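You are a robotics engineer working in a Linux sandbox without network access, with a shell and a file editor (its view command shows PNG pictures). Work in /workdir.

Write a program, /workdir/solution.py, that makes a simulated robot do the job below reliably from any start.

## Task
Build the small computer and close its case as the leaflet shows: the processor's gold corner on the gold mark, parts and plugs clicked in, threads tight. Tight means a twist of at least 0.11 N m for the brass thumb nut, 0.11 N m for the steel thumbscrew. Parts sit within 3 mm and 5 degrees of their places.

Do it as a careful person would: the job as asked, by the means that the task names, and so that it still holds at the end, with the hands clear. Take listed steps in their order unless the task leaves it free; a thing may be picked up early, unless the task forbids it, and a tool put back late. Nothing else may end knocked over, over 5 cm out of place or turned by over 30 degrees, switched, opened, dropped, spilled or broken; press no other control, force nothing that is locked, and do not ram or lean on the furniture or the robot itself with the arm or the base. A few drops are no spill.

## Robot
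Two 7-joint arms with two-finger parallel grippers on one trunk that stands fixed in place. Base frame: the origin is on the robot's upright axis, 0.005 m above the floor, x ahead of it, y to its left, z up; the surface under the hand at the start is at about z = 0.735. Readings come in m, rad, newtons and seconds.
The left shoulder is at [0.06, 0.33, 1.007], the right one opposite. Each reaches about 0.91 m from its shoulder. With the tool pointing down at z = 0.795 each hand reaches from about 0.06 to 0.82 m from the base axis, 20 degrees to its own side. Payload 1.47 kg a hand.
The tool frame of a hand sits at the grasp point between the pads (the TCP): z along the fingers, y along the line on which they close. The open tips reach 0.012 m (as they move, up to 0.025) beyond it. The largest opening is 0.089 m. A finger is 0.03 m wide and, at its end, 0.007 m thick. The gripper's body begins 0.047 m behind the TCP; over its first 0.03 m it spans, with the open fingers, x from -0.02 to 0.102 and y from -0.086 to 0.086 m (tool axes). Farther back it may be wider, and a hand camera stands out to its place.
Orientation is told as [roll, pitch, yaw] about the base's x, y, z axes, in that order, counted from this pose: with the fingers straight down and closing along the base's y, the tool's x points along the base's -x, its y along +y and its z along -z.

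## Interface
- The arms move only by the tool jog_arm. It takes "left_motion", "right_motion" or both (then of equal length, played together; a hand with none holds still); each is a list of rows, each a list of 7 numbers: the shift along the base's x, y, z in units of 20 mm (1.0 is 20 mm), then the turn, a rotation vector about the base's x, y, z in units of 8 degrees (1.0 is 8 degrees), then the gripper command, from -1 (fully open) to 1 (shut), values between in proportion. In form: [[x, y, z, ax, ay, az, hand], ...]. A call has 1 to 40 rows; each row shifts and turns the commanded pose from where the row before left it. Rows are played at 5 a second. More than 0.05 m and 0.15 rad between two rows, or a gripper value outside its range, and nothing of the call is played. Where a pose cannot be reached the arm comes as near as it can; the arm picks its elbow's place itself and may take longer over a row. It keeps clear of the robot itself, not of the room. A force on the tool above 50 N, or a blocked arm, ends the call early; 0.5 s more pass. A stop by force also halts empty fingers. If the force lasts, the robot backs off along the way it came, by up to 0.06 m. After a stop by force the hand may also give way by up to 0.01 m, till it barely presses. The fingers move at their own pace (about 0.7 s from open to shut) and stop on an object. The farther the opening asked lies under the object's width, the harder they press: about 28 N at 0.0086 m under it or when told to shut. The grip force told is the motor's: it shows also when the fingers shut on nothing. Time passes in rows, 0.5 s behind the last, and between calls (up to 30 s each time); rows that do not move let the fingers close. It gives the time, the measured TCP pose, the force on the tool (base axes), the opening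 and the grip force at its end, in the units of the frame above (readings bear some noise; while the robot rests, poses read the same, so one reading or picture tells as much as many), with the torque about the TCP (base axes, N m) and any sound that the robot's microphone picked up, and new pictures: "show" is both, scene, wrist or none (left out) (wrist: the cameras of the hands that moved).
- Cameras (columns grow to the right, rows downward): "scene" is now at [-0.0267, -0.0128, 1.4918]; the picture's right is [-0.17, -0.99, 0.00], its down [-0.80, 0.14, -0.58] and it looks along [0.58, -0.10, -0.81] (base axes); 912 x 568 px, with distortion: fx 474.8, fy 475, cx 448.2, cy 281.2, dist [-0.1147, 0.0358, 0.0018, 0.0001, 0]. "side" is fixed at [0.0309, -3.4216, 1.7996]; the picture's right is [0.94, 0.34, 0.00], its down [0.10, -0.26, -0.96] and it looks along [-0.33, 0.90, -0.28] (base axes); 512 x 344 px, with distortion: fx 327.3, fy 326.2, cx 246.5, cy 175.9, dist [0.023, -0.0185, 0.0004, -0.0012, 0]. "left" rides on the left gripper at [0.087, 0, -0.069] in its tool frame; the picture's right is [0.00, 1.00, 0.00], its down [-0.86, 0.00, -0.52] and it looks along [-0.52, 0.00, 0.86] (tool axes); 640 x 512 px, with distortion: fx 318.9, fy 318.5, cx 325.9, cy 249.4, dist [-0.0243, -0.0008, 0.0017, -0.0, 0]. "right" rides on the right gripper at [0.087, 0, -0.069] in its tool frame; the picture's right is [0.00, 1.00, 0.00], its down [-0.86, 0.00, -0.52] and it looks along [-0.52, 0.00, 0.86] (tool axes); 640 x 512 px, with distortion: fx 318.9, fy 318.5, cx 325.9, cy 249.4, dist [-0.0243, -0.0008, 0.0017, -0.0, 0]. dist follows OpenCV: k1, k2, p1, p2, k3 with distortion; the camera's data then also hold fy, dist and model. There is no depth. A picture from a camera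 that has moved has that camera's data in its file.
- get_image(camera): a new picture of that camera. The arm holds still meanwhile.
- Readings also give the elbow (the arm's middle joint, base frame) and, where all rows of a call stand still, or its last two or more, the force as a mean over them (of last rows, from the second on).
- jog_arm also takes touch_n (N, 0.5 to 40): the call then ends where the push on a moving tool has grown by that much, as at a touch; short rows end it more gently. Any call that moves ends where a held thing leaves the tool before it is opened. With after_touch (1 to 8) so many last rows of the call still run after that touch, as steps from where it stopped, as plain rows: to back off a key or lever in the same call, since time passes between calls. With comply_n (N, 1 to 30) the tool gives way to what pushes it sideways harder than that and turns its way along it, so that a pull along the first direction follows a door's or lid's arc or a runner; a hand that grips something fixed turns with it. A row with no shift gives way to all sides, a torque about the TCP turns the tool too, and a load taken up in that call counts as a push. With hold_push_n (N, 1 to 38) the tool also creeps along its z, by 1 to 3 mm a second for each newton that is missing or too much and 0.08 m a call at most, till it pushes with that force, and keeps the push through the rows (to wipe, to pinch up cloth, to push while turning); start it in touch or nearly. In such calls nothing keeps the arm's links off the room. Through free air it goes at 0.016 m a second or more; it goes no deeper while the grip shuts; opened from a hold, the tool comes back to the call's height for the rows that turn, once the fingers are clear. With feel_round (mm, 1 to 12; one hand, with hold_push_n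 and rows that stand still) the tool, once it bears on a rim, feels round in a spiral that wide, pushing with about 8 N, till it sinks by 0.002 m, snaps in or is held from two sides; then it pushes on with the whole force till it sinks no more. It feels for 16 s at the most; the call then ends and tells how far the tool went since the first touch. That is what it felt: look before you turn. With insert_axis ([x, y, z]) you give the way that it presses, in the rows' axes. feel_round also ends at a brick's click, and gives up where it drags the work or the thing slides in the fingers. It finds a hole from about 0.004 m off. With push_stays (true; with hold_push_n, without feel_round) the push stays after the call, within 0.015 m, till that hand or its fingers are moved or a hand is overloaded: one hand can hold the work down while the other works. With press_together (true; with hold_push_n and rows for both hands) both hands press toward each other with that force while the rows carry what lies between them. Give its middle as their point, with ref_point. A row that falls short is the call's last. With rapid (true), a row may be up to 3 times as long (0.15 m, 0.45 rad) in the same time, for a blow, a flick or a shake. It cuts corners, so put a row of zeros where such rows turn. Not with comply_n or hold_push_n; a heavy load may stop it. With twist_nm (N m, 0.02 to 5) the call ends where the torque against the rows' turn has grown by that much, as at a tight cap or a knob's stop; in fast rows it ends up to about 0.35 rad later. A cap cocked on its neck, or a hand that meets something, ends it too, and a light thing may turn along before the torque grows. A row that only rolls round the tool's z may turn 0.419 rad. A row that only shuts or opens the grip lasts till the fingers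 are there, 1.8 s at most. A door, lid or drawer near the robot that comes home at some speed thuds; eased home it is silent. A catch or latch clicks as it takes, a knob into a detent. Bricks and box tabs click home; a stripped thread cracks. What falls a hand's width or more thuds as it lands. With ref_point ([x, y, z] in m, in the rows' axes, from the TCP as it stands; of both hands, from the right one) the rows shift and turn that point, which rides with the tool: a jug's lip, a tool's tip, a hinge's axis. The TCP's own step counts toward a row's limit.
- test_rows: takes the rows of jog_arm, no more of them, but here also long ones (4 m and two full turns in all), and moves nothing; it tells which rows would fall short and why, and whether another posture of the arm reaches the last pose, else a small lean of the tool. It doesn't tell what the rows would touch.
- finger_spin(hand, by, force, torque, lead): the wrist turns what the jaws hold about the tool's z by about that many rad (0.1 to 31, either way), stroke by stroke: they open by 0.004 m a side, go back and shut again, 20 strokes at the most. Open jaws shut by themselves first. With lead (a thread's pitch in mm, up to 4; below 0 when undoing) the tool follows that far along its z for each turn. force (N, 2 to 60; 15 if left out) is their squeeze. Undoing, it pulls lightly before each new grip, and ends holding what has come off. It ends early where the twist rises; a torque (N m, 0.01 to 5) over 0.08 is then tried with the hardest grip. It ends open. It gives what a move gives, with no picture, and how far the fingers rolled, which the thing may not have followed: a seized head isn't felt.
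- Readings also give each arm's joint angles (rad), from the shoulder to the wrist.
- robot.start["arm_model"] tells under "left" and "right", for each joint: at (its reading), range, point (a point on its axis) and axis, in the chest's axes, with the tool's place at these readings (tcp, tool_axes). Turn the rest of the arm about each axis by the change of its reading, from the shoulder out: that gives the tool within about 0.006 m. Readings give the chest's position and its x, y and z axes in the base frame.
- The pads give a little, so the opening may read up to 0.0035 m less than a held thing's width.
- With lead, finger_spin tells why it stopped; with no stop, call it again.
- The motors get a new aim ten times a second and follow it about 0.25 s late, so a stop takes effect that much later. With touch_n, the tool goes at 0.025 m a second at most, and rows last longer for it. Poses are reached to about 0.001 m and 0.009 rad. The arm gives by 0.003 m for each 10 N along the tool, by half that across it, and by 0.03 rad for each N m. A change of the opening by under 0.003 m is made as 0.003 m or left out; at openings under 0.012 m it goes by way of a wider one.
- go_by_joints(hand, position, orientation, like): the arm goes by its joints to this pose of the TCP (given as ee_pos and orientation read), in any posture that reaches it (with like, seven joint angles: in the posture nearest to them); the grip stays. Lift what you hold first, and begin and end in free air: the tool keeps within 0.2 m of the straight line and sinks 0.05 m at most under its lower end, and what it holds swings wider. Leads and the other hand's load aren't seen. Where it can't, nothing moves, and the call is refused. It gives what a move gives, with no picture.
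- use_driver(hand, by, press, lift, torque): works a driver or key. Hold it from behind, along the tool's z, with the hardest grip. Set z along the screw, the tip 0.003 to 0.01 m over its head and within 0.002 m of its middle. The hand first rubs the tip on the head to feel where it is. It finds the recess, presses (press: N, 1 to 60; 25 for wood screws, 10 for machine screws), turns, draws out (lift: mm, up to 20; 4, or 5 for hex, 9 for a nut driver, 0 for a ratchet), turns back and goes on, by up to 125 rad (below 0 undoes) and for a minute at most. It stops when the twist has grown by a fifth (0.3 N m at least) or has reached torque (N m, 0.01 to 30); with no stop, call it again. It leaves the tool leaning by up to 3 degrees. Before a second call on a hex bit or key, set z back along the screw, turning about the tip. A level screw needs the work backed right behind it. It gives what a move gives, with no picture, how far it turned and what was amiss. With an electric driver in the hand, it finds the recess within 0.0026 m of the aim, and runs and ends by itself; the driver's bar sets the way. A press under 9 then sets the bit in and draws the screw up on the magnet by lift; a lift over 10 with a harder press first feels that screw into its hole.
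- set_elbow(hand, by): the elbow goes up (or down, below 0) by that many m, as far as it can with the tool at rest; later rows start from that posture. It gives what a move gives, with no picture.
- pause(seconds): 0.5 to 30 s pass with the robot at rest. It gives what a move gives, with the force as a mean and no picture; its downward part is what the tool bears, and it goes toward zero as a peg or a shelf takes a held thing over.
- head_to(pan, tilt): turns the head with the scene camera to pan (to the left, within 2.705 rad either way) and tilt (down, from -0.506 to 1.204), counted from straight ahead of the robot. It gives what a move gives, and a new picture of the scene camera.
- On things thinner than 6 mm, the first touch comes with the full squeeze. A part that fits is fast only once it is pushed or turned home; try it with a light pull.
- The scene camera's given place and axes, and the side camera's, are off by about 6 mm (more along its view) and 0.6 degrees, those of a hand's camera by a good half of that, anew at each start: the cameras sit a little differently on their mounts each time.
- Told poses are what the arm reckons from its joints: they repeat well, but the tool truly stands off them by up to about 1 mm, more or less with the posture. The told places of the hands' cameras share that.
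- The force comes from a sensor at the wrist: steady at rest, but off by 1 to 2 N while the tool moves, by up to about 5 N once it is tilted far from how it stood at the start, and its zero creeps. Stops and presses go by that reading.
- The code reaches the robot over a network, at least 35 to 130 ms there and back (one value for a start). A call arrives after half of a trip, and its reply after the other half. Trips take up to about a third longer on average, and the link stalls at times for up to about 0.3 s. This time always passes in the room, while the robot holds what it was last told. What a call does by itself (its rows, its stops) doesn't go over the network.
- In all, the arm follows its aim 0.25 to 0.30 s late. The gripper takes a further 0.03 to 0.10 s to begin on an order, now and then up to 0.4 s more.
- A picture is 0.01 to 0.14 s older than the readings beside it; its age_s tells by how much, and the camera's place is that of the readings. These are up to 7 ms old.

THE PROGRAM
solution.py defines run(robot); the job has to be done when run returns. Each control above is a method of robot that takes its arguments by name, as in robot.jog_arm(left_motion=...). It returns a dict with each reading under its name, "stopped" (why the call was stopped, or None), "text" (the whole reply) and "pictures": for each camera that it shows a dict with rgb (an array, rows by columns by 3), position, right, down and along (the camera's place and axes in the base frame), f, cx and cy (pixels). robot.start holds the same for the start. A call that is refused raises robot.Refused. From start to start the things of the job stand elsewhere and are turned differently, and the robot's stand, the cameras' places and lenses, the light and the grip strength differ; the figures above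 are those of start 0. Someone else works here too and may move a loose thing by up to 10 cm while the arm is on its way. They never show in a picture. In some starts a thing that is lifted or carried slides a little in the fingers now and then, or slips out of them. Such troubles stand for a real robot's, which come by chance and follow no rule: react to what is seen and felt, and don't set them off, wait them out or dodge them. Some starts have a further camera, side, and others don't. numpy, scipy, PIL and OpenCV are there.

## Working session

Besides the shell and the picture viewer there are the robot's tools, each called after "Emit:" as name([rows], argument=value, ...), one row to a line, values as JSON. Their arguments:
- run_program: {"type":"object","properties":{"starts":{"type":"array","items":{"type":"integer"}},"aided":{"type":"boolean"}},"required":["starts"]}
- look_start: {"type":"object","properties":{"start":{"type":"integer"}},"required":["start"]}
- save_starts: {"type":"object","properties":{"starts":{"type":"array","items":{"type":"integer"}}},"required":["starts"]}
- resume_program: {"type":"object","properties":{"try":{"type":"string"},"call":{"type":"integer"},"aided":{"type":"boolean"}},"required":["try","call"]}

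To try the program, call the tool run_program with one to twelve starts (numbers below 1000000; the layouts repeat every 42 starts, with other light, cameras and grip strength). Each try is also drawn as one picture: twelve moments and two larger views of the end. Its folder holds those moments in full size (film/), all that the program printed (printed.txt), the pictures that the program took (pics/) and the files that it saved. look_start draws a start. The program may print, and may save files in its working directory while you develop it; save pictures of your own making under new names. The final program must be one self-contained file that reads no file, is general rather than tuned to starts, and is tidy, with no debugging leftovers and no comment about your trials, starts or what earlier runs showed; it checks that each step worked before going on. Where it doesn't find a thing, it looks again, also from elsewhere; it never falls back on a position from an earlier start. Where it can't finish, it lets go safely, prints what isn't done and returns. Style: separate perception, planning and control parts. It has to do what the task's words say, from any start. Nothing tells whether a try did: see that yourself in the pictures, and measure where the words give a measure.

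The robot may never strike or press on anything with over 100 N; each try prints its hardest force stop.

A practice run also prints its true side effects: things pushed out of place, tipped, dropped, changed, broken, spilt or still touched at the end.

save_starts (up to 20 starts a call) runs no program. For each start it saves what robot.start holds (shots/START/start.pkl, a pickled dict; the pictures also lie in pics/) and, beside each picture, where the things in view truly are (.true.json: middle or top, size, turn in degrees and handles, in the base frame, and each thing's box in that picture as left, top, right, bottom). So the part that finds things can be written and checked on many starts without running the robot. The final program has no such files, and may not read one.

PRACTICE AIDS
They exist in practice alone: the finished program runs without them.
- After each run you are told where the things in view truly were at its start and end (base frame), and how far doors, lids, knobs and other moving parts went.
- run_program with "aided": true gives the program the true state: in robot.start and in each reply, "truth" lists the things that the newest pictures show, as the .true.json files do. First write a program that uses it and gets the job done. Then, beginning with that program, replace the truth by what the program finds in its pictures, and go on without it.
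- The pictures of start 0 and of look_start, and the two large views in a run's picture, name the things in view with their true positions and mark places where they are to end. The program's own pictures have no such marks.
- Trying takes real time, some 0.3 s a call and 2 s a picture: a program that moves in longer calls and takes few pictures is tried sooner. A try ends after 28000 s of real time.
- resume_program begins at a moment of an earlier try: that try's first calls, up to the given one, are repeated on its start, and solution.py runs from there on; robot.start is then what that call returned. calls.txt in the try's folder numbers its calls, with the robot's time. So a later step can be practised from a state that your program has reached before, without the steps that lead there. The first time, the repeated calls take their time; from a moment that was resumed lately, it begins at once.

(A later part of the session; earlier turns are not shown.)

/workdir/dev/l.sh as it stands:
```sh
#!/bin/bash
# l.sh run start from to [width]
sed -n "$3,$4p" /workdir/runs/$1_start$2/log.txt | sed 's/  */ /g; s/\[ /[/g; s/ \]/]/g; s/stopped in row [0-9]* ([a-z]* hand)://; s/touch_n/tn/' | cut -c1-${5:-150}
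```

```bash
cd /workdir; dev/l.sh 025 70 838 924 200 | grep -v "anchor\|follow" | sed 's/err \[[^]]*\]//; s/q \[.*//' | cut -c1-130; grep -n "MEMORY" src/*.py | cut -c1-220
```

```text
 #666 t=1210.2 L go_ p [364.4 290.6 965.]  F [-1. 0.6 0.] w 0.0 
 #667 t=1211.8 L go_ p [435.9 170. 924.6]  F [-1.1 0.4 -0.2] w 0.0 
 watch 
 orient right memory module [17.4 17.04 9.2 9.2]
 over seat [0.74 -0.75 27.19 -0.49 0.92 0.19]
 #670 t=1214.0 R jog p [494.1 69.6 829.1]  F [-1.1 -0.6 -0.7] w 6.5 
 #671 t=1215.7 R jog {'tn': 3} p [493. 69.9 824.9]  F [-1.4 -0.3 -0.4] w 6.5  TOUCH 
 down? [-0.45 0.31 16.62 0.05 0.3 0.15]
 #672 t=1221.8 R jog p [492.9 69.4 823.9]  F [-3.7 0.2 2.2] w 6.5 
 wiggled 0.6 [-0.25 -0.21 15.58 -0. -0.11 -0.] [0.07 -0.11 -0.01]
 #673 t=1223.0 R jog p [492.9 69.5 824.]  F [-3.8 -0.7 1.1] w 6.5 
 #674 t=1224.2 R jog {'tn': 3} p [492.8 69.5 823.9]  F [-2. -0.1 0.2] w 6.5  TOUCH 
 down? [-0.34 -0.15 15.58 -0.06 -0.11 0.02]
 #675 t=1225.6 R jog p [492.6 68.8 821.]  F [-0.6 0.6 2.7] w 6.5 
 pressed 7 [0.5 1.2 3.4] [0.09 -0.18 -0.01] sank 2.9 over floor 14.7 False
 #676 t=1226.8 R jog p [492.8 68.8 818.8]  F [-0.6 -0.2 2.6] w 6.5 
 pressed 7 [0.5 0.4 3.3] [0.07 -0.16 0.] sank 2.2 over floor 12.5 False
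 #677 t=1228.0 R jog p [492.7 69. 817.5]  F [0.6 1.1 3.9] w 6.5 
 pressed 7 [1.7 1.7 4.6] [0.11 -0.26 0.01] sank 1.3 over floor 11.2 False
 #678 t=1229.2 R jog p [492.7 69. 817.5]  F [-0.1 0.3 5.3] w 6.5 
 pressed 7 [1. 0.9 6.] [0.1 -0.25 0.02] sank 0.0 over floor 11.2 False
 #679 t=1230.7 R jog p [492.7 69. 816.1]  F [-1.8 -1.4 10.4] w 6.5 
 pressed 12 [-0.7 -0.8 11.1] [0.04 -0.16 0.01] sank 1.4 over floor 9.8 False
 #680 t=1231.9 R jog p [492.7 68.9 816.]  F [-0.1 0.2 11.1] w 6.5 
 pressed 12 [1. 0.8 11.8] [0.09 -0.11 0.01] sank 0.1 over floor 9.7 False
 #681 t=1233.1 R jog p [492.7 69.1 815.3]  F [-1.7 -1.2 15.1] w 6.5 
 pressed 17 [-0.6 -0.6 15.8] [0.05 -0.1 -0.02] sank 0.7 over floor 9.0 False
 #682 t=1234.5 R jog p [493. 69.2 813.2]  F [1.4 1.7 17.5] w 6.5 
 pressed 22 [2.5 2.3 18.2] [0.13 -0.09 0.] sank 2.1 over floor 6.9 False
 #683 t=1235.8 R jog p [493.3 69.1 812.]  F [-0.8 0.5 19.7] w 6.5 
 pressed 22 [0.3 1.1 20.4] [0.11 -0.06 -0.02] sank 1.2 over floor 5.7 False
 #684 t=1237.2 R jog p [493.3 69.1 811.9]  F [-3.2 -0.5 0.8] w 6.5 
 FELT right memory module [-0.2 -0.64 3.61 -0.22 0.24 -0.15]
 #685 t=1238.6 R jog p [493.3 69.1 811.9]  F [-0.4 0.7 4.8] w 6.5 
 pressed 7 [0.7 1.3 5.5] [0.17 -0.02 0.01] sank 0.0 over floor 6.0 False
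 #686 t=1240.0 R jog p [493.3 69.1 811.9]  F [-1.8 -1.9 13.1] w 6.5 
 pressed 12 [-0.7 -1.3 13.8] [0.05 0.12 0.03] sank 0.0 over floor 6.0 False
 #687 t=1241.2 R jog p [493.3 69.1 811.9]  F [-3.5 -1.1 17.3] w 6.5 
 pressed 17 [-2.4 -0.5 18.] [0.06 -0.08 -0.01] sank 0.0 over floor 6.0 False
 #688 t=1242.7 R jog p [493.2 69.2 811.5]  F [0. -0.6 20.] w 6.5 
 pressed 22 [1.1 0. 20.7] [0.07 -0.15 0.04] sank 0.4 over floor 5.6 False
 #689 t=1244.1 R jog p [493.2 69.1 811.5]  F [-1.8 -0.2 26.5] w 6.5 
 pressed 27 [-0.7 0.4 27.2] [0.06 -0.03 0.01] sank 0.0 over floor 5.6 False
 #690 t=1245.3 R jog p [493.2 69.1 811.2]  F [-1.5 -1.3 30.7] w 6.7 
 pressed 32 [-0.4 -0.7 31.4] [0.07 0.07 0.06] sank 0.3 over floor 5.3 False
 #691 t=1246.7 R jog p [493. 69.2 808.8]  F [-0.1 1.5 31.8] w 6.5 
 pressed 37 [1. 2.1 32.5] [0.09 0.07 0.03] sank 2.4 over floor 2.9 False
 #692 t=1248.0 R jog p [493.2 69.3 805.4]  F [1. 0.5 31.6] w 6.7 
 pressed 37 [2.1 1.1 32.3] [0.12 0.07 0.05] sank 3.4 over floor -0.5 False
 #693 t=1249.8 R jog p [493.2 69.3 805.3]  F [-4.2 -0.5 0.9] w 6.5 
 orient right memory module [14.73 12.73 7.34 7.35]
 #696 t=1251.3 R jog p [493.9 69.4 805.1]  F [-1.1 -0.4 -0.2] w 12.7 
 #697 t=1253.1 R jog p [493.6 69.2 845.5]  F [-1.2 -0.6 -0.2] w 12.7 
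 RESULT right memory module [-0.06 1.23 3.63 2.56 -0.5 -0.2]
 #700 t=1254.9 R jog p [492.7 69.1 885.1]  F [-1.2 -0.6 -0.9] w 12.7 
 #701 t=1256.0 R jog p [492.9 69.2 885.3]  F [-1. -0.6 -0.3] w 0.0 
 #702 t=1257.7 L go_ p [364. 290.9 966.1]  F [-0.6 0.3 0.] w 0.0 
 #703 t=1259.9 L go_ p [577.2 490.5 1159.7]  F [-0.2 1.2 -0.2] w 0.0 
 #704 t=1262.2 L go_ p [399.9 339.8 1130.]  F [0. -0.7 -0.1] w 0.0 
 #705 t=1263.6 R go_ p [487.9 69.3 884.4]  F [-1.1 -0.7 -0.6] w 0.0 
 #706 t=1264.8 R jog p [488.2 69.7 834.6]  F [-0.9 -0.2 -0.5] w 0.0 
 #707 t=1266.7 R jog {'tn': 3} p [487.9 69.2 826.2]  F [-1.1 -0.2 0.3] w 0.0  TOUCH 
 top at [-0.11 -0.35 -3.77 0.12 -0.01 0.09]
 #708 t=1268.1 R jog p [487.9 69.4 826.1]  F [-1. -0.9 6.2] w 0.0 
 pressed 7 [-0.1 -0.7 6.7] [-0.04 -0.19 0.01] sank 0.1 over floor 6.9 False
 #709 t=1269.5 R jog p [488. 69.4 826.1]  F [-0.8 0.1 10.9] w 0.0 
 pressed 12 [0.1 0.3 11.4] [0.02 -0.32 0.02] sank 0.0 over floor 6.9 False
 #710 t=1270.9 R jog p [487.9 69.4 826.]  F [-1.4 -0.4 17.2] w 0.0 
 pressed 17 [-0.5 -0.2 17.7] [-0.01 -0.28 0.03] sank 0.1 over floor 6.8 False
 #711 t=1272.2 R jog p [488. 69.4 826.]  F [-2. -0.8 21.8] w 0.0 
 pressed 22 [-1.1 -0.6 22.3] [-0.02 -0.36 0.04] sank 0.0 over floor 6.8 False
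 #712 t=1273.6 R jog p [487.9 69.5 826.]  F [-0.7 -0.6 26.2] w 0.0 
 pressed 27 [0.2 -0.4 26.7] [0. -0.34 0.09] sank 0.0 over floor 6.8 False
 #713 t=1275.0 R jog p [487.9 69.4 826.]  F [-0.7 0.2 30.9] w 0.0 
 pressed 32 [0.2 0.4 31.4] [0.02 -0.33 0.03] sank 0.0 over floor 6.8 False
 #714 t=1276.4 R jog p [487.9 69.5 826.]  F [-2.1 -1. 38.] w 0.0 
 pressed 37 [-1.2 -0.8 38.5] [-0.01 -0.27 0.02] sank 0.0 over floor 6.8 False
 #715 t=1277.6 R jog p [487.9 69.5 825.9]  F [0. -0.4 40.9] w 0.0 
 pressed 42 [0.9 -0.2 41.4] [0. -0.33 0.05] sank 0.1 over floor 6.7 False
 #716 t=1279.7 R jog p [488. 70.8 826.4]  F [-0.9 -0.5 0.1] w 0.0 
 #717 t=1281.3 R jog p [487.5 70.6 855.7]  F [-1. -0.2 -0.3] w 0.0 
FAILED <run_path>.Failed: the right memory module is not fast in its seat
src/c1_shapes.py:106:MEMORY = Shape.of(box(133, 1.4, (0, 31.5), BOARD_GREEN), box(124, 6.8, (8, 34), BLUE))
src/c2_parts.py:129:    memory = [Part(f"{name} memory module", MEMORY, (*on_sides, overturned), seat=shift_mm(-2.9, y + 0.25, 15.3), depth=18.2 * MM, rest=3.7 * MM,
src/e_detect.py:162:    red = surface_colours(MEMORY, T, [(x, 0, 2.2) for x in (6.5, 7.7, 8.9, -6.5, -7.7, -8.9)], view, scenery)[:, 0]
src/e_detect.py:163:    return red[3:].min() - red[:3].min() + 0.1 * edge_likeness(MEMORY, T, view, scenery)
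src/e_detect.py:167:            MEMORY: ([face @ side for face in turns(2, X, 21) for side in turns(2)], contact_likeness),
src/f_scene.py:177:        if part.shape in MARKINGS and (part.strayed or part.shape is not MEMORY):
src/s_skills.py:385:        if hand.part.shape is MEMORY and len(views) > 1:
```

```bash
cd /workdir; cat src/c2_parts.py; cat src/f_scene.py
```

```text
@dataclass(eq=False)
class Grip:
    """A pose of the tool in a part's frame, the part's width between the pads, and the side that the tool slants in from."""
    T: np.ndarray
    width: float
    cost: float = 0.0
    slant: tuple = (0, 0, 0)

    def backed(self, distance):
        return shift(*distance * unit(self.slant - self.T[:3, 2])) @ self.T


@dataclass(eq=False)
class Thing:
    name: str
    shape: Shape
    tilts: tuple = ((0, 0),)     # for each face that it can lie on: the degrees by which it is tipped about x, then y
    twins: tuple = (np.eye(4),)  # the turns that leave it looking the same
    T: np.ndarray = None

    def __post_init__(self):
        self.bounds = self.shape.bounds()
        hard = HOOD_BULK if self.shape is HOOD else self.shape[self.shape.hard]
        self.bulk = hard if len(hard) < 5 else self.bounds
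        self.middle, self.size = self.bounds.centre[0], self.bounds.radius[0]
        self.rests = [self.tipped(*tilt) for tilt in self.tilts]
        self.misses = []  # the poses at which the fingers did not get hold of it

    @property
    def placed(self):
        return self.shape.at(self.T)

    @property
    def centre(self):
        return apply(self.T, self.middle)

    def tipped(self, about_x, about_y):
        """The pose in which it touches a level, with its middle over the origin."""
        T = turn(Y * about_y * DEG) @ turn(X * about_x * DEG) @ shift(*-self.middle)
        return shift(z=-self.shape.at(T).corners()[:, 2].min()) @ T

    def slant(self, T, poses):
        """By how much a pose is tipped against the nearest of some others."""
        return np.arccos(min(1, np.max(np.array(poses)[:, 2, :3] @ np.array(self.twins)[:, :3, :3] @ T[2, :3])))

    def leanings(self):
        """A spread of the poses that it can take only by leaning on something."""
        poses = list(self.rests)
        for T in itertools.starmap(self.tipped, itertools.product(range(0, 180, 10), range(0, 360, 10))):
            if self.slant(T, poses) > 26 * DEG:
                poses.append(T)
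        return poses[len(self.rests):]


@dataclass(eq=False)
class Part(Thing):
    seat: np.ndarray = None      # where it belongs, in the case's frame
    depth: float = 0.0           # how far above its seat it meets the rim
    drop: float = 0.0            # how far above its seat the fingers may have to let it go
    rest: float = 0.0            # how far above its seat it rests until it is clicked in or screwed down
    most: float = 42             # the hardest push that is tried for its click, in newtons
    pitch: float = 0.0           # of its thread, in mm
    grips: tuple = ()            # grips that can seat it
    spare_grips: tuple = ()      # grips that can only lift it
    presses: tuple = ()          # ways of setting the finger tips on its top
    home: tuple = None           # the name of the thing that holds it, and its pose there
    origin: tuple = None         # the home that it was taken from, and may have slipped back into
    berth: np.ndarray = None     # for a plug on its lead: where it can lie, in the case's frame
    meeting: np.ndarray = None   # for a plug: where it changes hands, in the case's frame
    detour: tuple = None         # for a plug: by how many mm its way bends, to clear the case and keep the lead slack
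    astray: bool = False         # whether it has left the place where it was last seen
    strayed: bool = False        # whether it has lain loose, so that only its markings tell its way round
    engaged: bool = False        # whether it was found to be on its thread already
    attempts: int = 0
    seated: bool = False

    @property
    def clicks(self):
        return self.rest > 0 and not self.pitch


def pinch(tips, along, closing, width, cost=0.0, slant=(0, 0, 0)):
    """The two grips, one for each side of the camera, that put the finger tips at a point (mm)."""
    tcp = np.array(tips) * MM - along * tip_reach(width * MM)
    return [Grip(facing(along, side * np.cross(closing, along), tcp), width * MM, cost, slant) for side in (1, -1)]


def top_pinch(tips, closing, width, slant=(0, 0, 0)):
    """Grips from straight above, and leaning ones that let the arm reach further."""
    ways = [(-Z, 0)] + [(unit(side * np.cross(closing, Z) - Z), 0.4) for side in (-0.4, 0.4)]
    return [grip for along, cost in ways for grip in pinch(tips + (8 + 3 * cost) * Z + 8 * along, along, closing, width, cost, slant)]


def turns(count, axis=Z, height=0):
    return [shift_mm(z=height) @ turn(axis * 2 * np.pi * k / count) @ shift_mm(z=-height) for k in range(count)]


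def plug(name, shape, socket, berth, meeting, detour, grips, spare_grips):
    """A plug that lies on the power supply; the places are in mm."""
    berth = shift_mm(*berth) @ turn(X * -90 * DEG)
    return Part(name, shape, ((90, 0), (-90, 0)), seat=shift_mm(*socket, 17.3), depth=9.4 * MM, rest=3.7 * MM,
                grips=grips, spare_grips=spare_grips, home=("case", berth), berth=berth,
                meeting=shift_mm(*meeting) @ turn(X * -55 * DEG), detour=detour)


FAN_TURNS = [face @ side for face in turns(2) for side in turns(4, X, 30)]
CELL_TURNS = [face @ side for face in turns(2) for side in turns(12, X, 10)]


def parts_in_order():
    """The parts in the order of the leaflet."""
    upright, overturned, on_sides = (0, 0), (180, 0), ((90, 0), (-90, 0))
    processor = Part("processor", PROCESSOR, (upright, overturned), seat=shift_mm(-2.8, 54, 21.7), depth=3.2 * MM, drop=2.4 * MM,
                     grips=pinch((0, 0, 2), -Z, Y, 38) + pinch((0, 0, 2), -Z, X, 38) + pinch((11, 0, 6.2), -bearing(180, 20), Y, 38, 3)
                     + [grip for z in (2, 3.5) for azimuth in (45, 135) for grip in pinch((0, 0, z), -Z, bearing(azimuth), 55.5, z)],
                     home=("tray", shift_mm(z=16)))
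    cooler = Part("cooler", COOLER, (upright, overturned, (90, 0)), seat=shift_mm(-3, 53.8, 27), depth=12.2 * MM, twins=turns(2),
                  grips=top_pinch(24 * Z, Y, 58) + pinch((0, 0, 24), -Z, X, 58, 0.3))
    nuts = [Part(f"{name} thumb nut", NUT, ((0, 82.7), overturned), seat=shift_mm(x, y, 29.7), depth=10.9 * MM, rest=5 * MM, pitch=0.7,
                 twins=turns(12), grips=pinch((0, 0, 39.5), -Z, Y, 18) + pinch((6.5, 0, 43), -bearing(180, 15), Y, 18, 1),
                 spare_grips=pinch((3, 0, 18), X, Y, 8) + pinch((2.5, 0, 2), bearing(0, 97.3), Y, 8, 0.3) + pinch((5, 0, 52), X, Y, 18, 0.3))
            for name, (x, y) in zip(("rear", "front"), STUD_PLACES)]
    cell = Part("clock cell", CELL, ((0, 90),), seat=shift_mm(-86, 77, 15.5), depth=8.2 * MM, rest=3.5 * MM, most=27, twins=turns(2),
                grips=pinch((0, 0, 11.5), -Z, X, 3.2) + pinch((0, 0, 15), -Z, X, 3.2, 1),
                spare_grips=pinch((1.6, 0, -2), X, Y, 20, 1), home=("tray", shift_mm(0, -57, 4)))
    sink = Part("heat sink", HEAT_SINK, (upright, overturned, (90, 0), (0, 90)), seat=shift_mm(-60, 130, 17), depth=3.3 * MM, rest=1.5 * MM,
                twins=turns(2), presses=pinch((0, 0, 19.7), -Z, X, 0),
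                grips=[grip for aside in (0, 12) for way in (Y, X) for grip in pinch(8 * Z + aside * np.cross(way, Z), -Z, way, 32, aside / 6)])
    memory = [Part(f"{name} memory module", MEMORY, (*on_sides, overturned), seat=shift_mm(-2.9, y + 0.25, 15.3), depth=18.2 * MM, rest=3.7 * MM,
                   grips=top_pinch(19 * Z, Y, 6.8), presses=pinch((0, 0, 34), -Z, X, 0) + pinch((0, 0, 34), -Z, Y, 0),
                   home=("card holder", shift_mm(0, place, 4.5)))
              for name, y, place in (("left", 2, 25), ("right", -22, 63))]
    cards = [Part(name, shape, ((90, -8.7), (-90, -0.7), (0, 90)), seat=shift_mm(62, y, 16), depth=8.3 * MM, rest=1.5 * MM,
                  grips=[grip for x, z, lean in ((-2, 48, 0), (0, 49, 14), (2, 50, 25))
                         for grip in pinch((x, 0, z), -bearing(180, lean), Y, 1.6, lean / 10)],
                  spare_grips=pinch((-30, 0, 30), X, Y, 1.6, 0.5),
                  presses=pinch((-2, 0, 64.3), -Z, X, 0), home=("card holder", shift_mm(0, place, 4.5)))
             for name, shape, y, place in (("sound card", SOUND_CARD, 111, -60), ("network card", NETWORK_CARD, 151, -14))]
    fan = Part("case fan", FAN, ((0, -90), upright), seat=shift_mm(99.7, 28, 50), depth=24 * MM, rest=1.5 * MM,
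               grips=[grip for x, z, lean in ((-13, 45, 5), (-11, 43, 17), (-9, 42, 30))
                      for grip in pinch((x, 0, z), -bearing(180, lean), Y, 60, lean / 60)],
               spare_grips=[Grip(way @ grip.T, grip.width) for way in FAN_TURNS for grip in pinch((-2, 0, 24), -X, Y, 60)],
               presses=pinch((-4, 0, 60), -Z, Y, 0) + pinch((-3, 0, 61), -bearing(180, 10), X, 0))
    plugs = [plug("data plug", DATA_PLUG, (-60, -50), (6.5, -159, 49.3), (-54, -115, 67), (12, 0, 1),
                  top_pinch((-10, 0, 19), Y, 8.3, -0.7 * X), pinch((0, 2.2, 0), Y, X, 15.7) + pinch((0, -0.8, 2), Y, X, 15.7, 4)),
             plug("power plug", POWER_PLUG, (22.2, -48.6), (57, -159, 50.7), (20, -115, 62), (2, 0, 7),
                  top_pinch((-4, 0, 14), Y, 10.6, -0.7 * X),
                  pinch((31, 3.3, 14.6), Y, Z, 29.3) + pinch((33, 1.8, 14.6), unit(Y + 0.14 * X), Z, 29.3, 2.5))]
    disks = [Part(f"{name} disk", DISK, ((0, 90),), seat=shift_mm(x, y, 11.8), depth=36.2 * MM, rest=1.5 * MM, twins=turns(2),
                  grips=top_pinch(78 * Z, X, 7), presses=pinch((0, 0, 100), -Z, Y, 0), home=("disk holder", shift_mm(place, 0, 5)))
             for name, (x, y), place in zip(("rear", "middle", "front"), BAY_PLACES, (-40, 0, 40))]
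    hood = Part("hood", HOOD, seat=shift_mm(2, 2, 5), depth=118 * MM, grips=top_pinch((-10, 0, 128), X, 17.4))
    screws = [Part(f"{name} thumbscrew", SCREW, ((0, 90), (0, 59), overturned), seat=shift_mm(x, y, 115), depth=8.3 * MM, rest=3.9 * MM,
                   pitch=0.8, twins=turns(12),
                   grips=[grip for x, z, lean, cost in ((0, 13.5, 0, 0), (0, 17.3, 0, 0.2), (0, 18.5, 0, 0.8), (6.5, 18, 26, 1), (6.5, 20.5, 26, 1.5))
                          for grip in pinch((x, 0, z), -bearing(180, lean), Y, 18, cost)],
                   spare_grips=pinch((6, 0, 0.3), X, Y, 18) + pinch((4, 0, 26), X, Y, 18) + pinch((0, 0, 7), Z, Y, 3.5)
                   + pinch((4, 0, -8.7), X, Y, 3.5) + pinch((10, 0, 20), bearing(0, 121), Y, 18))
              for name, (x, y) in zip(("left", "right"), SCREW_PLACES)]
    return [processor, cooler, *nuts, cell, sink, *memory, *cards, fan, *plugs, *disks, hood, *screws]
BENCH_HEIGHT = 0.738
BENCH_BY_CASE = shift_mm(-242, 645)
LEAST_MERIT, SURE_MERIT = 0.25, 0.42


class Scene:
    """Where the things are, as far as the pictures have shown."""

    def __init__(self, parts):
        self.case, self.bench, self.leaflet, self.tray = (Thing(*named) for named in (
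            ("case", CASE), ("bench", BENCH), ("leaflet", LEAFLET), ("tray", TRAY)))
        self.card_rack, self.disk_rack = Thing("card holder", CARD_RACK), Thing("disk holder", DISK_RACK)
        self.parts, self.hood = parts, next(part for part in parts if part.shape is HOOD)
        self.things = [self.case, self.bench, self.leaflet, self.tray, self.card_rack, self.disk_rack, *parts]

    @property
    def level(self):
        return self.case.T[2, 3]

    def scenery(self, *without):
        return Shape.join([FLOOR] + [thing.placed for thing in self.things if thing.T is not None and thing not in without])

    def held_by(self, thing):
        return [part for part in self.parts if part.home and part.home[0] == thing.name]

    def holder_of(self, part):
        return next((thing for thing in self.things if part in self.held_by(thing)), None)

    def loose_parts(self):
        return [part for part in self.parts if part.T is not None and not part.home and part is not self.hood]

    def is_behind_case(self, part):
        x, y, _ = apply(inverse(self.case.T) @ part.T, part.middle)
        return x > 0.118 and abs(y) < 0.2

    def nearest_place(self, part):
        """Of the poses in the case that seat a part, the one nearest to how it stands."""
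        return min((part.seat @ twin for twin in part.twins), key=lambda place: gap(self.case.T @ place, part.T)[1])

    def is_in_place(self, part, distance=0.002, angle=3 * DEG):
        return np.all(np.less(gap(self.case.T @ self.nearest_place(part), part.T), (distance + part.size / 100, angle)))

    def laden(self, thing):
        """The shape of a thing with the parts that it holds, and the scenery round them."""
        held = self.held_by(thing)
        return Shape.join([thing.shape, *(part.shape.at(part.home[1]) for part in held)]), self.scenery(thing, *held)

    def move(self, thing, T):
        """Gives a thing a new pose, or none; the parts that it holds go with it."""
        thing.T = T
        for part in self.held_by(thing):
            part.T = None if T is None else T @ part.home[1]

    def obstacles(self, *without):
        """Coarse boxes for the arms to keep off; until the case is found, room for any layout."""
        if self.case.T is None:
            walls = [WALLS[:1].at(flat_pose(x, 0.5, 0.7, yaw * DEG)) for x, yaw in ((0.1, 16), (0.65, -16))]
            return Shape.join([TRUNK, *walls, Shape.of(box((150, 2000), 3000, (0, 900), GREY), box((720, 2000), 3000, (0, 1010), GREY))])
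        boxes = [TRUNK, WALLS.at(self.bench.T), CASE_BULK.at(self.case.T)]
        if self.hood.T is None or self.disk_rack.T is None:
            boxes.append(BENCH.at(self.bench.T @ shift(z=0.16)))
        return Shape.join(boxes + [thing.bulk.at(thing.T) for thing in self.things[1:] if thing.T is not None and thing not in without
                                   and (thing.T[2, 3] < self.level + 0.06 or thing is self.hood)])

    def finger_obstacles(self, part, graze):
        """All that the fingers must keep off when they handle a part, less the depth by which they may graze it."""
        shape = Shape.join([self.scenery(part, self.bench), Shape.join([BENCH, WALLS]).at(self.bench.T @ shift_mm(z=-1))])
        shape.half -= graze
        return shape

    def find_case(self, views):
        """Finds the case roughly; the bench and the leaflet get a first place beside it."""
        ground = Shape.of(box(9000, 9000, (700, 725), BENCH_BLUE))
        T = sweep(CASE, shift(0.57, 0, BENCH_HEIGHT), 0.22, 30, views, ground)[1]
        fit = fit_shape(CASE, T, freedom(T, (7, 7, 9), (0.3, 0.3, 2)), clearest_views(views, CASE.at(T), ground, 1), ground, 5, 2)
        log("find_case", round(fit.support, 2), fit.count, pp(fit.T))  #DEV
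        if fit.support > 0.4 and fit.count > 500:
            self.case.T = flat_pose(*fit.T[:3, 3], yaw_of(fit.T))
            self.bench.T, self.leaflet.T = self.case.T @ BENCH_BY_CASE, self.case.T @ shift(0.18, 0.33)
        return self.case.T is not None

    def calibrate(self, views, shifts, turns):
        """Fits the case in each view, then solves for its pose and for the errors of the cameras' mounts."""
        mounts = list({id(view.mount): view.mount for view in views}.values())
        ground = FLOOR.at(shift(z=self.level))
        ground.colour = BENCH.colour
        fits = [fit_shape(CASE, self.case.T, freedom(self.case.T, shifts, turns), [view], ground, 5, 2) for view in views]
        usable = [(view, fit) for view, fit in zip(views, fits) if fit.count > 300 and fit.support > 0.4]
        arm_error = np.diag(np.repeat((0.35 * MM, 0.04 * DEG), 3) ** 2)
        weights = [np.linalg.cholesky(np.linalg.inv(9 * fit.covariance + arm_error)).T for _, fit in usable]

        def residuals(unknown):
            case, errors = twisted(self.case.T, unknown[:6]), unknown[6:].reshape(-1, 6)
            mount_of = {id(mount): twisted(np.eye(4), error) for mount, error in zip(mounts, errors)}
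            apart = [case[2, :2] / (0.03 * DEG), (errors / np.repeat((8 * MM, 0.5 * DEG), 3)).ravel()]
            for (view, fit), weight in zip(usable, weights):
                seen = view.told @ mount_of[id(view.mount)] @ inverse(view.T) @ fit.T
                apart.append(weight @ twist_between(case, seen))
                if view.touch is not None:
                    apart.append((apply(inverse(seen), view.touch)[2:] - BOARD_TOP * MM) / (0.1 * MM))
            return np.concatenate(apart)

        solution = least_squares(residuals, np.zeros(6 + 6 * len(mounts)), loss="soft_l1", x_scale=MM)
        log("calibrate", len(usable), np.array([f.support for f in fits]), "touch", np.array([apply(inverse(f.T), v.touch)[2] * 1e3 - 16 for v, f in usable if v.touch is not None]), "rms", np.sqrt(np.mean(solution.fun ** 2)).round(2), solution.x * 1e3)  #DEV
        change = twisted(self.case.T, solution.x[:6]) @ inverse(self.case.T)
        for thing in self.things:
            thing.T = None if thing.T is None else change @ thing.T
        for mount, error in zip(mounts, solution.x[6:].reshape(-1, 6)):
            mount[:] = twisted(np.eye(4), error)
        return all(sum(view.mount is mount for view, _ in usable) >= 4 for mount in mounts)

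    def fit(self, thing, guess, free, views, tries=1, trace=None):
        shape, scenery = self.laden(thing)
        views = clearest_views(views, shape.at(guess), scenery)
        fit = fit_shape(shape, guess, free, views, scenery, min(1.6 + 35 * thing.size, 6), tries)
        fit.colour = colour_agreement(shape.at(fit.T), views, scenery)
        fit.presence = trace.presence(fit.T) if trace else 0
        fit.doubts = sum(gap(T, fit.T)[0] < 0.006 for T in thing.misses) + 5 * (scenery.distance(apply(fit.T, thing.middle)) < -MM)
        return fit

    def anchor(self, views):
        """For each view, the correction that puts the case in its place: the arm's error. Follows the case if it has slid."""
        def fit_each():
            shape = Shape.join([CASE, HOOD.at(self.hood.home[1])]) if self.hood.seated else CASE
            scenery = self.scenery(self.case, self.hood.seated and self.hood)
            fits = [fit_shape(shape, self.case.T, freedom(self.case.T, 1.3, 0.18), [view], scenery, 5) for view in views]
            log("    anchor", *("%.2f %d %s" % (fit.support, fit.count, tw(self.case.T, fit.T)) for fit in fits))  #DEV
            return fits, max(fits, key=lambda fit: fit.count)

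        fits, widest = fit_each()
        if widest.count > 150 and widest.support < 0.4:
            found = self.search(self.case, [self.case.T], 0.11, 30, views)
            if found.support > widest.support + 0.08:
                self.move(self.case, flat_pose(*found.T[:2, 3], self.level, yaw_of(found.T)))
                fits, widest = fit_each()
        good = [fit.count > 80 and fit.support > 0.3 for fit in fits]
        drift = sum(twist_between(self.case.T, fit.T) * usable for fit, usable in zip(fits, good)) / 4
        self.move(self.case, twisted(self.case.T, drift * (1, 1, 0, 0, 0, 1)))
        return [self.case.T @ inverse(fit.T) if usable else np.eye(4) for fit, usable in zip(fits, good)]

    def follow(self, thing, views, shifts, turns, frame=None, further=4):
        """Fits a thing near where it is thought to be, or further off if it is not there; tells its support, or 0 if it is not seen."""
        frame = shift(*apply(thing.T, thing.middle)) if frame is None else frame
        free = freedom(thing.T, shifts, turns, frame)
        near, far = self.fit(thing, thing.T, free, views), self.fit(thing, thing.T, (free.T * further).T, views, 3)
        fit = max(near, far, key=lambda fit: fit.support * np.sqrt(max(near.count, far.count))
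                  - 0.17 * np.linalg.norm(twist_between(thing.T, fit.T) @ np.linalg.pinv(free)))
        log("    follow", thing.name, "near %.2f far %.2f c %.2f n %d" % (near.support, far.support, fit.colour, fit.count), "moved", tw(frame, fit.T @ inverse(thing.T) @ frame))  #DEV
        note_fit(self, thing, fit, views)  #DEV
        seen = (fit.support - 0.18) * np.sqrt(fit.count) > 1.2 and (fit.colour > 0.1 or fit.support > 0.45)
        if seen:
            self.move(thing, fit.T)
        return fit.support * seen

    def is_perched(self, thing, T):
        """Whether a loose thing would lie on or lean against something other than the bench."""
        return thing.shape.at(T).corners()[:, 2].min() > self.level + 0.003 or thing.slant(T, thing.rests) > 10 * DEG

    def follow_resting(self, part, views):
        """Fits a part that rests on something, after the holder that it stands in; tells its support."""
        holder = self.holder_of(part)
        if holder not in (None, self.case) and not self.follow(holder, views, (1, 1, 0), (0, 0, 0.4)):
            return 0
        height, tilt = (0.7, 0.8) if not holder and self.is_perched(part, part.T) else (0.3, 0.1)
        return self.follow(part, views, (1.5, 1.5, height), (tilt, tilt, 0.05 / part.size), further=(4, 4, 1, 1, 1, 4))

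    def settle(self, part, views):
        """Lets a loose part tilt or rise, if that fits the views clearly better."""
        frame = shift(*apply(part.T, part.middle))
        level, free = (self.fit(part, part.T, freedom(part.T, *play, frame), views, 3)
                       for play in (((2, 2, 0.1), (0, 0, 3)), (2, (4, 4, 3))))
        log("    settle", part.name, "%.2f %.2f" % (level.support, free.support), tw(part.T, level.T), tw(part.T, free.T))  #DEV
        part.T = free.T if free.support > level.support + 0.08 else level.T

    def orient(self, part, views, bias=0):
        """Tells by its markings which way round a part lies whose outline does not show that."""
        if part.shape in MARKINGS and (part.strayed or part.shape is not MEMORY):
            (ways, marks), scenery = MARKINGS[part.shape], self.scenery(part)
            views = clearest_views(views, part.placed, scenery, 12 if part.shape is FAN else 4)
            scores = [sum(marks(part.T @ way, view, scenery) for view in views) + bias * (way is ways[0]) for way in ways]
            log("    orient", part.name, np.array(scores))  #DEV
            best = ways[np.argmax(scores)]
            part.T, part.home = part.T @ best, part.home and (part.home[0], part.home[1] @ best)

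    def search(self, thing, guesses, reach, leeway, views, trace=None):
        """The best fit of a thing that rests near one of the guesses."""
        shape, scenery = self.laden(thing)
        found = sorted((sweep(shape, T, reach, leeway, views, scenery, trace) for T in guesses), key=lambda hit: -hit[0])
        log("  swept", [((apply(T, thing.middle)[:2] * 1e3).astype(int).tolist(), round(s, 2)) for s, T in found[:4]])  #DEV
        fits, play = [Fit(None)], 1.2 + 8 * thing.size
        for score, T in found[:8 if trace else 3 + len(found) // 12]:
            if score > 0.6 * found[0][0]:
                height, tilt = (4, 7) if self.is_perched(thing, T) else (0.1, 0)
                free = freedom(T, (play, play, height), (tilt, tilt, 1.5 + 0.1 / thing.size), shift(*apply(T, thing.middle)))
                fits += [self.fit(thing, T @ way, free, views, 1, trace) for way in turns(1 + (thing is self.hood))]
        fits.sort(key=lambda fit: -fit.merit)
        log("search", thing.name, *("(%.2f s%.2f c%.2f p%.2f n%d %s)" % (f.merit, f.support, f.colour, f.presence, f.count, (apply(f.T, thing.middle) * 1e3).round()) for f in fits[:3] if f.T is not None))  #DEV
        return fits[0]

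    def find_near(self, thing, guesses, leeway, views):
        """Finds a large thing within some 14 cm of a guess, by a finer search if need be; tells whether it was found."""
        fit = self.search(thing, guesses, 0.14, leeway, views)
        if fit.support < 0.35:
            tiles = [shift(x, y) @ T for T in guesses for x, y in itertools.product((-0.085, 0, 0.085), repeat=2)]
            fit = max(fit, self.search(thing, tiles, 0.045, leeway, views), key=lambda fit: fit.support)
        if fit.support > 0.22:
            self.move(thing, fit.T)
        return fit.support > 0.22

    def find_fixtures(self, views):
        """Finds the bench, the leaflet, the hood and the holders, with the parts that stand in them."""
        self.move(self.case, self.case.T)
        self.bench.T, self.leaflet.T = self.case.T @ BENCH_BY_CASE, None
        self.bench.T = fit_shape(BENCH, self.bench.T, freedom(self.bench.T, (8, 8, 0), (0, 0, 0.3), self.case.T), views,
                                 Shape.join([self.scenery(self.bench), TRUNK]), 12).T
        return all([self.find_near(thing, [self.case.T @ shift(x, y) for x in xs], leeway, views) for thing, xs, y, leeway in (
            (self.hood, (-0.08, 0.04, 0.16), -0.43, 90), (self.leaflet, (0.22,), 0.33, 15), (self.tray, (-0.17,), 0.11, 15),
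            (self.disk_rack, (-0.1,), 0.42, 60), (self.card_rack, (0.08,), 0.37, 45))])

    def bench_spots(self, part, views):
        """The places on the bench that have a part's colours."""
        hiding = Shape.join([TRUNK, self.scenery(part, self.bench)[1:]])
        height = part.shape.at(part.rests[0]).centre[:, 2].max()
        grid = apply(self.bench.T, np.dstack(np.broadcast_arrays(*np.ogrid[0:0.6:0.003, -1.24:-0.01:0.003], height)))
        return colour_spots(part.shape, np.median(part.bounds.half), grid, views, hiding, 10 if part.pitch else 6) - height * Z

    def fit_at_home(self, part, views, trace):
        """The fit of a part in its holder, which is looked for first."""
        holder = self.holder_of(part)
        if not holder or holder is not self.case and not self.find_near(holder, [holder.T], 90, views):
            return Fit(None)
        T = holder.T @ part.home[1]
        fit = self.fit(part, T, freedom(T, 1.5, 1.5), views, 2, trace)
        log("  at home", part.name, "s%.2f c%.2f p%.2f n%d" % (fit.support, fit.colour, fit.presence, fit.count), tw(T, fit.T))  #DEV
        fit.support += -0.1 if holder is self.case else 0.1
        return fit

    def find(self, part, views, trace=None):
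        """Finds a part in its holder, where its trace is, or else lying or leaning on the bench; tells the merit of the best fit."""
        def enter(fit, merit):
            ranked.append((merit, fit))
            ranked.sort(key=lambda entry: -entry[0])

        def weigh(guesses, odds=1.0):
            fit = self.search(part, guesses, 0.008 if trace else 0.8 * min(part.size, 0.025), 180, views, trace)
            enter(fit, odds * fit.merit)

        ranked, at_home = [], self.fit_at_home(part, views, trace)
        enter(at_home, 1.1 * at_home.merit + 0.04)
        for T in part.misses[-1:]:
            unmoved = self.fit(part, T, freedom(T, 2, 3), views, 3, trace)
            enter(unmoved, 0.8 * unmoved.merit)
        if trace:
            weigh(trace.flat_poses())
            weigh(trace.tipped_poses(), 0.88)
        else:
            places = self.bench_spots(part, views)
            for count, rest in enumerate(part.rests):
                if count < 2 or ranked[0][0] < SURE_MERIT + 0.08:
                    weigh([shift(*place) @ rest for place in places])
            for _, fit in ranked[:3]:
                if fit.merit > 0.6 * LEAST_MERIT and ranked[0][0] < SURE_MERIT:
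                    foot = shift(*apply(fit.T, part.middle)[:2], part.shape.at(fit.T).corners()[:, 2].min())
                    weigh([foot @ T for T in part.leanings()], 0.88)
        best = ranked[0][1]
        if best.merit > LEAST_MERIT:
            part.T, part.astray = best.T, best.merit < SURE_MERIT
            if best is not at_home:
                part.home, part.strayed = None, True
                self.settle(part, views)
            self.orient(part, views)
        return best.merit
```

```bash
cd /workdir; cat src/e_detect.py; ls runs/025_start70 | grep "right-mem" | grep "_6[3-9][0-9]_" | tr '\n' ' '; cat dev/fits.py
```

```text
def likeness(rgb, colour):
    """How well pixels agree with a colour (0 to 1), allowing for shade and a colour cast."""
    apart = np.log((np.asarray(rgb, np.float32) + 15) / (np.asarray(colour, np.float32) + 15))
    shade = apart @ LUMA
    leeway = (0.04 + 0.4 * np.var(np.log(np.add(colour, 15)), -1)).astype(np.float32)
    return np.exp(-((apart * apart) @ LUMA - shade * shade) / leeway - ((shade + 0.15) / 0.75) ** 2)


def kinship(rgb, shape):
    """How much more pixels look like a shape than like the bench."""
    return np.max([likeness(rgb, colour) for colour in np.unique(shape.colour[shape.hard], axis=0)], 0) - likeness(rgb, BENCH_BLUE)


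def colour_agreement(placed, views, scenery):
    """How well the pictures show a placed shape's colours where it should be in sight."""
    points, solids = placed.inner_points(80)
    agreement = [np.zeros(1)]
    for view in views:
        index, pixels = Shape.join([placed, scenery, view.blinds]).cast(view.eye, unit(points - view.eye))[1], view.project(points)
        seen = view.shows(pixels) & (index >= 0) & (index < len(placed))
        if seen.any():
            agreement.append(likeness(view.sample(pixels[None, seen])[0], placed.colour[index[seen]]))
    return np.concatenate(agreement).mean()


def clearest_views(views, placed, scenery, count=4):
    """The views that show the most of a placed shape."""
    corners = placed.bounds().corners()
    points = 0.6 * corners + 0.4 * corners.mean(0)

    def worth(view):
        depth = np.linalg.norm(points - view.eye, axis=1)
        free = Shape.join([scenery, view.blinds]).cast(view.eye, unit(points - view.eye))[0] > depth - 0.01
        return np.mean(free * view.shows(view.project(points))) ** 2 / (depth.mean() + 0.1)

    ranked = sorted(((worth(view), i) for i, view in enumerate(views)), reverse=True)
    return [views[i] for value, i in ranked[:count] if value > 0]


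def silhouette(view, placed):
    """The pixels that a placed shape covers, with a narrow margin."""
    covered = np.zeros(view.rgb.shape[:2], np.uint8)
    for corners in placed.corners().reshape(-1, 8, 3):
        if np.mean(apply(inverse(view.T), corners)[:, 2]) > 0.012:
            cv2.fillConvexPoly(covered, cv2.convexHull(view.project(corners).astype(np.int32)), 1)
    return cv2.dilate(covered, None) > 0


def edge_tensor(rgb):
    """For each pixel: the strength of the edge there (0 to 1), and the doubled direction across it."""
    logs = np.log(rgb.astype(np.float32) + 15)
    dx, dy = (cv2.Sobel(logs, cv2.CV_32F, *order, scale=1 / 8) for order in ((1, 0), (0, 1)))
    xx, yy, xy = (cv2.GaussianBlur(product @ LUMA, (0, 0), 0.6) for product in (dx * dx, dy * dy, dx * dy))
    return np.array([xx + yy, xx - yy, 2 * xy]) / (xx + yy + 0.06 ** 2)


def colour_spots(shape, radius, grid, views, hiding, count):
    """The points of an even, level grid at which a round patch with edges and a shape's colours stands out most from the bench."""
    sums = np.zeros((3, *grid.shape[:2]))
    for view in views:
        pixels = view.project(grid).astype(np.float32)
        seen = cv2.remap(np.uint8(~silhouette(view, Shape.join([view.blinds, hiding]))), pixels, None, cv2.INTER_NEAREST) > 0
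        rgb, edges = (cv2.remap(image, pixels, None, cv2.INTER_LINEAR)[seen] for image in (view.rgb, edge_tensor(view.rgb)[0]))
        sums[:, seen] += unit(view.eye - grid[seen])[:, 2] ** 8 * [np.ones_like(edges), kinship(rgb, shape) + 0.7 * edges, edges]
    cells = radius / np.linalg.norm(grid[0, 1] - grid[0, 0])
    seen, value, edges = sums / (sums[0] + 1e-6) * (sums[0] > 1e-4)
    around = ndimage.uniform_filter(value, int(6 * cells)) / (ndimage.uniform_filter(seen, int(6 * cells)) + 1e-6)
    score = np.prod([ndimage.gaussian_filter(sign, 0.6 * cells, mode="constant") for sign in ((value - around) * seen, edges)], 0)
    is_peak = (score == ndimage.maximum_filter(score, int(3 * cells))) & (score > 0.01)
    log("  spots", [((p[:2] * 1e3).astype(int).tolist(), round(s, 2)) for s, p in sorted(zip(score[is_peak], grid[is_peak]), key=lambda a: -a[0])[:count]])  #DEV
    return grid[is_peak][np.argsort(-score[is_peak])[:count]]


def edge_field(rgb, shape, blur):
    """For each pixel: the doubled direction across the edge there, and the way toward a shape's colours."""
    directions = np.dstack([*edge_tensor(rgb)[1:], *np.gradient(4 * kinship(rgb, shape))[::-1]]).astype(np.float32)
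    return cv2.GaussianBlur(directions, (0, 0), blur) - cv2.GaussianBlur(directions, (0, 0), 4 * blur)


def sweep(shape, guess, reach, leeway, views, scenery, trace=None):
    """The best score and pose among all level shifts (up to reach) and turns (up to leeway degrees) of a shape."""
    placed = shape.at(guess)
    middle, radius = placed.bounds().centre[0], np.linalg.norm(placed.bounds().half[0, :2])
    chosen = clearest_views(views, placed, scenery, 4 if radius > 0.1 else 2)
    pixel = min((np.linalg.norm(view.eye - middle) / view.K[0, 0] for view in chosen), default=MM)
    step = max(1.5 * pixel, reach / 25, min(radius / 15, 0.003))
    ticks = np.linspace(-reach, reach, 1 + 2 * int(np.ceil(reach / step)))
    offsets, placed = np.array([(x, y, 0) for x in ticks for y in ticks]), placed[placed.radius > radius / 25]
    fields, best = [], (0.0, guess)
    for view in chosen:
        around = np.maximum(view.project(middle + Shape.CORNERS * (placed.bounds().radius[0] + reach + 5 * step)), 0).astype(int)
        window = np.s_[around[:, 1].min():around[:, 1].max() + 9, around[:, 0].min():around[:, 0].max() + 9]
        fields.append(np.zeros((*view.rgb.shape[:2], 4), np.float32))
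        fields[-1][window] = edge_field(view.rgb[window], shape, 0.4 * step / pixel)
    for heading in np.arange(15 - leeway, leeway, 30) * DEG:
        turned = shift(*middle) @ turn(Z * heading) @ shift(*-middle)
        edges = [Edges(view, placed.at(turned), scenery, 2 + 0.15 * radius / pixel) for view in chosen]
        edges = [(e, field) for e, field in zip(edges, fields) if len(e.points)]
        count = int(np.ceil(30 * DEG * radius / step / 1.2))
        for angle in ((np.arange(count) + 0.5) / count - 0.5) * 30 * DEG:
            further, score = shift(*middle) @ turn(Z * angle) @ shift(*-middle), np.zeros(len(offsets))
            for e, field in edges:
                pixels = e.view.project(offsets[:, None] + apply(further, e.points)).astype(np.float32)
                across = np.arctan2(e.normal[:, 1], e.normal[:, 0]) - angle
                expected = np.c_[e.weight * np.cos(2 * across), e.weight * np.sin(2 * across),
                                 e.inward * np.cos(across), e.inward * np.sin(across)].astype(np.float32)
                score += cv2.remap(field, pixels, None, cv2.INTER_LINEAR).reshape(len(offsets), -1) @ expected.ravel()
            score /= 20 + sum(e.weight.sum() for e, _ in edges)
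            T = further @ turned @ guess
            if trace:
                score *= 1 + trace.presence(T, offsets[:, None])
            if score.max() > best[0]:
                best = score.max(), shift(*offsets[score.argmax()]) @ T
    return sweep(shape, best[1], 0.025, 15, views, scenery) if reach > 0.08 else best


def fan_likeness(T, view, scenery):
    """How well a view shows the fan's four struts and its seven twisted blades where a pose has them."""
    eye = apply(inverse(T), view.eye) / MM - 30 * Z
    side = np.sign(eye[0])
    angle, radius = np.meshgrid(np.linspace(0, 2 * np.pi, 112, endpoint=False), np.arange(14.5, 27, 1.5))
    face = np.dstack([np.full_like(angle, 12.5 * side), radius * np.cos(angle), radius * np.sin(angle)])
    points = apply(T, (face + 30 * Z) * MM)
    solid = Shape.join([FAN.at(T), scenery, view.blinds]).cast(view.eye, unit(points - view.eye).reshape(-1, 3))[1].reshape(angle.shape)
    seen = (solid > 0) & (solid < len(FAN)) & view.shows(view.project(points))
    x, y, z = (eye + np.multiply.outer((np.linspace(-9, 7.5, 12) - eye[0]) / (12.5 * side - eye[0]), face - eye)).transpose(3, 1, 2, 0)
    out = np.hypot(y, z) - 20
    clear = seen & (out.min(2) > -7) & (np.abs(face[..., 1:]).min(2) > 3.5)
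    if clear.sum() < 50:
        return 0.0
    red, _, blue = np.log(view.sample(view.project(points)) + 15).transpose(2, 0, 1)
    struts = np.mean(((red - ndimage.uniform_filter1d(red, 16, axis=1, mode="wrap") - 0.3) * seen)[:, ::28]) * side
    swirl = np.unwrap(np.arctan2(z, y)) / DEG - 1.4 - (2.37 - 0.059 * out + 0.024 * x) * x + (1.11 + 0.168 * out) * out
    on_blade = np.any((np.diff(swirl // (360 / 7)) != 0) & (out[..., 1:] < 7.2), 2)[clear]
    tint = (blue - red)[clear] - (blue - red)[clear].mean()
    return unit(eye)[0] ** 2 * (struts + on_blade @ np.tanh(tint / (tint.std() + 0.01)) / seen.size)


def surface_colours(shape, T, places, view, scenery):
    """The logarithms of the colours at some places (mm) on a shape, weighted by nearness; zeros unless the view shows them all."""
    points = apply(T, np.array(places) * MM)
    depth, pixels = np.linalg.norm(points - view.eye, axis=1), view.project(points)
    free = Shape.join([shape.at(T), scenery, view.blinds]).cast(view.eye, unit(points - view.eye))[0] > depth - 0.002
    return np.log(view.sample(pixels[None])[0] + 15) / depth.mean() if np.all(free & view.shows(pixels)) else 0 * points


def gold_likeness(T, view, scenery):
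    """How much yellower than the rest of the processor's lid a view is where a pose has its gold corner."""
    red, green, blue = surface_colours(PROCESSOR, T, [(-16, 16, 4.8), (-13, 16, 4.8), (-16, 13, 4.8), (0, 15, 4.8)], view, scenery).T
    yellow = (red + green) / 2 - blue
    return max(0, yellow[:3].mean() - yellow[3] - 0.4)


def edge_likeness(shape, T, view, scenery):
    """How many more of a shape's edges than by chance a view shows where a pose has them."""
    fit = fit_shape(shape, T, freedom(T, 0.5, 0.5), [view], scenery, 3, 0)
    return fit.count * (fit.support - 0.28)


def contact_likeness(T, view, scenery):
    """How well a view shows a memory module's strip of contacts, and the dark notch in it, where a pose has them."""
    red = surface_colours(MEMORY, T, [(x, 0, 2.2) for x in (6.5, 7.7, 8.9, -6.5, -7.7, -8.9)], view, scenery)[:, 0]
    return red[3:].min() - red[:3].min() + 0.1 * edge_likeness(MEMORY, T, view, scenery)


MARKINGS = {FAN: (FAN_TURNS, fan_likeness), PROCESSOR: (turns(4), gold_likeness),
            MEMORY: ([face @ side for face in turns(2, X, 21) for side in turns(2)], contact_likeness),
            HEAT_SINK: ([face @ side for face in turns(2, X, 9.85) for side in turns(4)[:2]],
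                        functools.partial(edge_likeness, HEAT_SINK))}
f_637_right-memory-module.pkl f_640_right-memory-module.pkl f_645_right-memory-module.pkl f_652_right-memory-module.pkl f_669_right-memory-module.pkl f_695_right-memory-module.pkl f_699_right-memory-module.pkl t_634_right-memory-module.pkl v_630_left_right-memory-module.pkl v_632_left_right-memory-module.pkl v_634_left_right-memory-module.pkl v_637_left_right-memory-module.pkl v_640_left_right-memory-module.pkl v_645_left_right-memory-module.pkl v_652_right_right-memory-module.pkl v_668_right_right-memory-module.pkl v_669_left_right-memory-module.pkl v_694_left_right-memory-module.pkl v_695_right_right-memory-module.pkl v_698_left_right-memory-module.pkl v_699_right_right-memory-module.pkl # usage: fits.py run n1 n2 ... [size=..] [cols=..] ; overlays of noted fits
exec(open('/workdir/dev/lab.py').read())
def load_fit(run,n):
    d=pickle.load(open(sorted(glob.glob(f'/workdir/runs/{run}/f_{int(n):03d}_*.pkl'))[0],'rb')); S=Scene(parts_in_order())
    for t,T in zip(S.things,d['things']): t.T=T
    p=[p for p in S.things if p.name==d['part']][0]; V=[]
    for k,T in d['views']:
        v=load_view(glob.glob(f'/workdir/runs/{run}/v_{k:03d}_*.pkl')[0]); v.told=T; V.append(v)
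    return S,p,V,d
if __name__=='__main__' and sys.argv[0].endswith('fits.py'):
    o=dict(size=300,cols=4,pad=25,dots=1); o.update({a.split('=')[0]:int(a.split('=')[1]) for a in sys.argv if '=' in a}); ims=[]
    for a in sys.argv[1:]:
        if 'start' in a: run=a
        elif '=' not in a:
          for n in ([a] if a.isdigit() else sorted({int(os.path.basename(f).split('_')[1]) for f in glob.glob(f'/workdir/runs/{run}/f_*{a}*.pkl')})):
            S,p,V,d=load_fit(run,n)
            for v in V:
                px=v.project(p.bounds.at(d['T']).corners()); lo=np.maximum(px.min(0)-o['pad'],0).astype(int); hi=np.minimum(px.max(0)+o['pad'],(640,512)).astype(int)
                ims.append(overlay(v,p.shape.at(d['T']),S.scenery(p),crop=(*lo,*hi),size=o['size'],dots=o['dots']))
    mont(ims,o['cols'],1)
```

```bash
cd /workdir; OMP_NUM_THREADS=1 python3 dev/fits.py 025_start70 640 645 652 669 699 size=440 cols=3 dots=0
```

```text
(no output)
```

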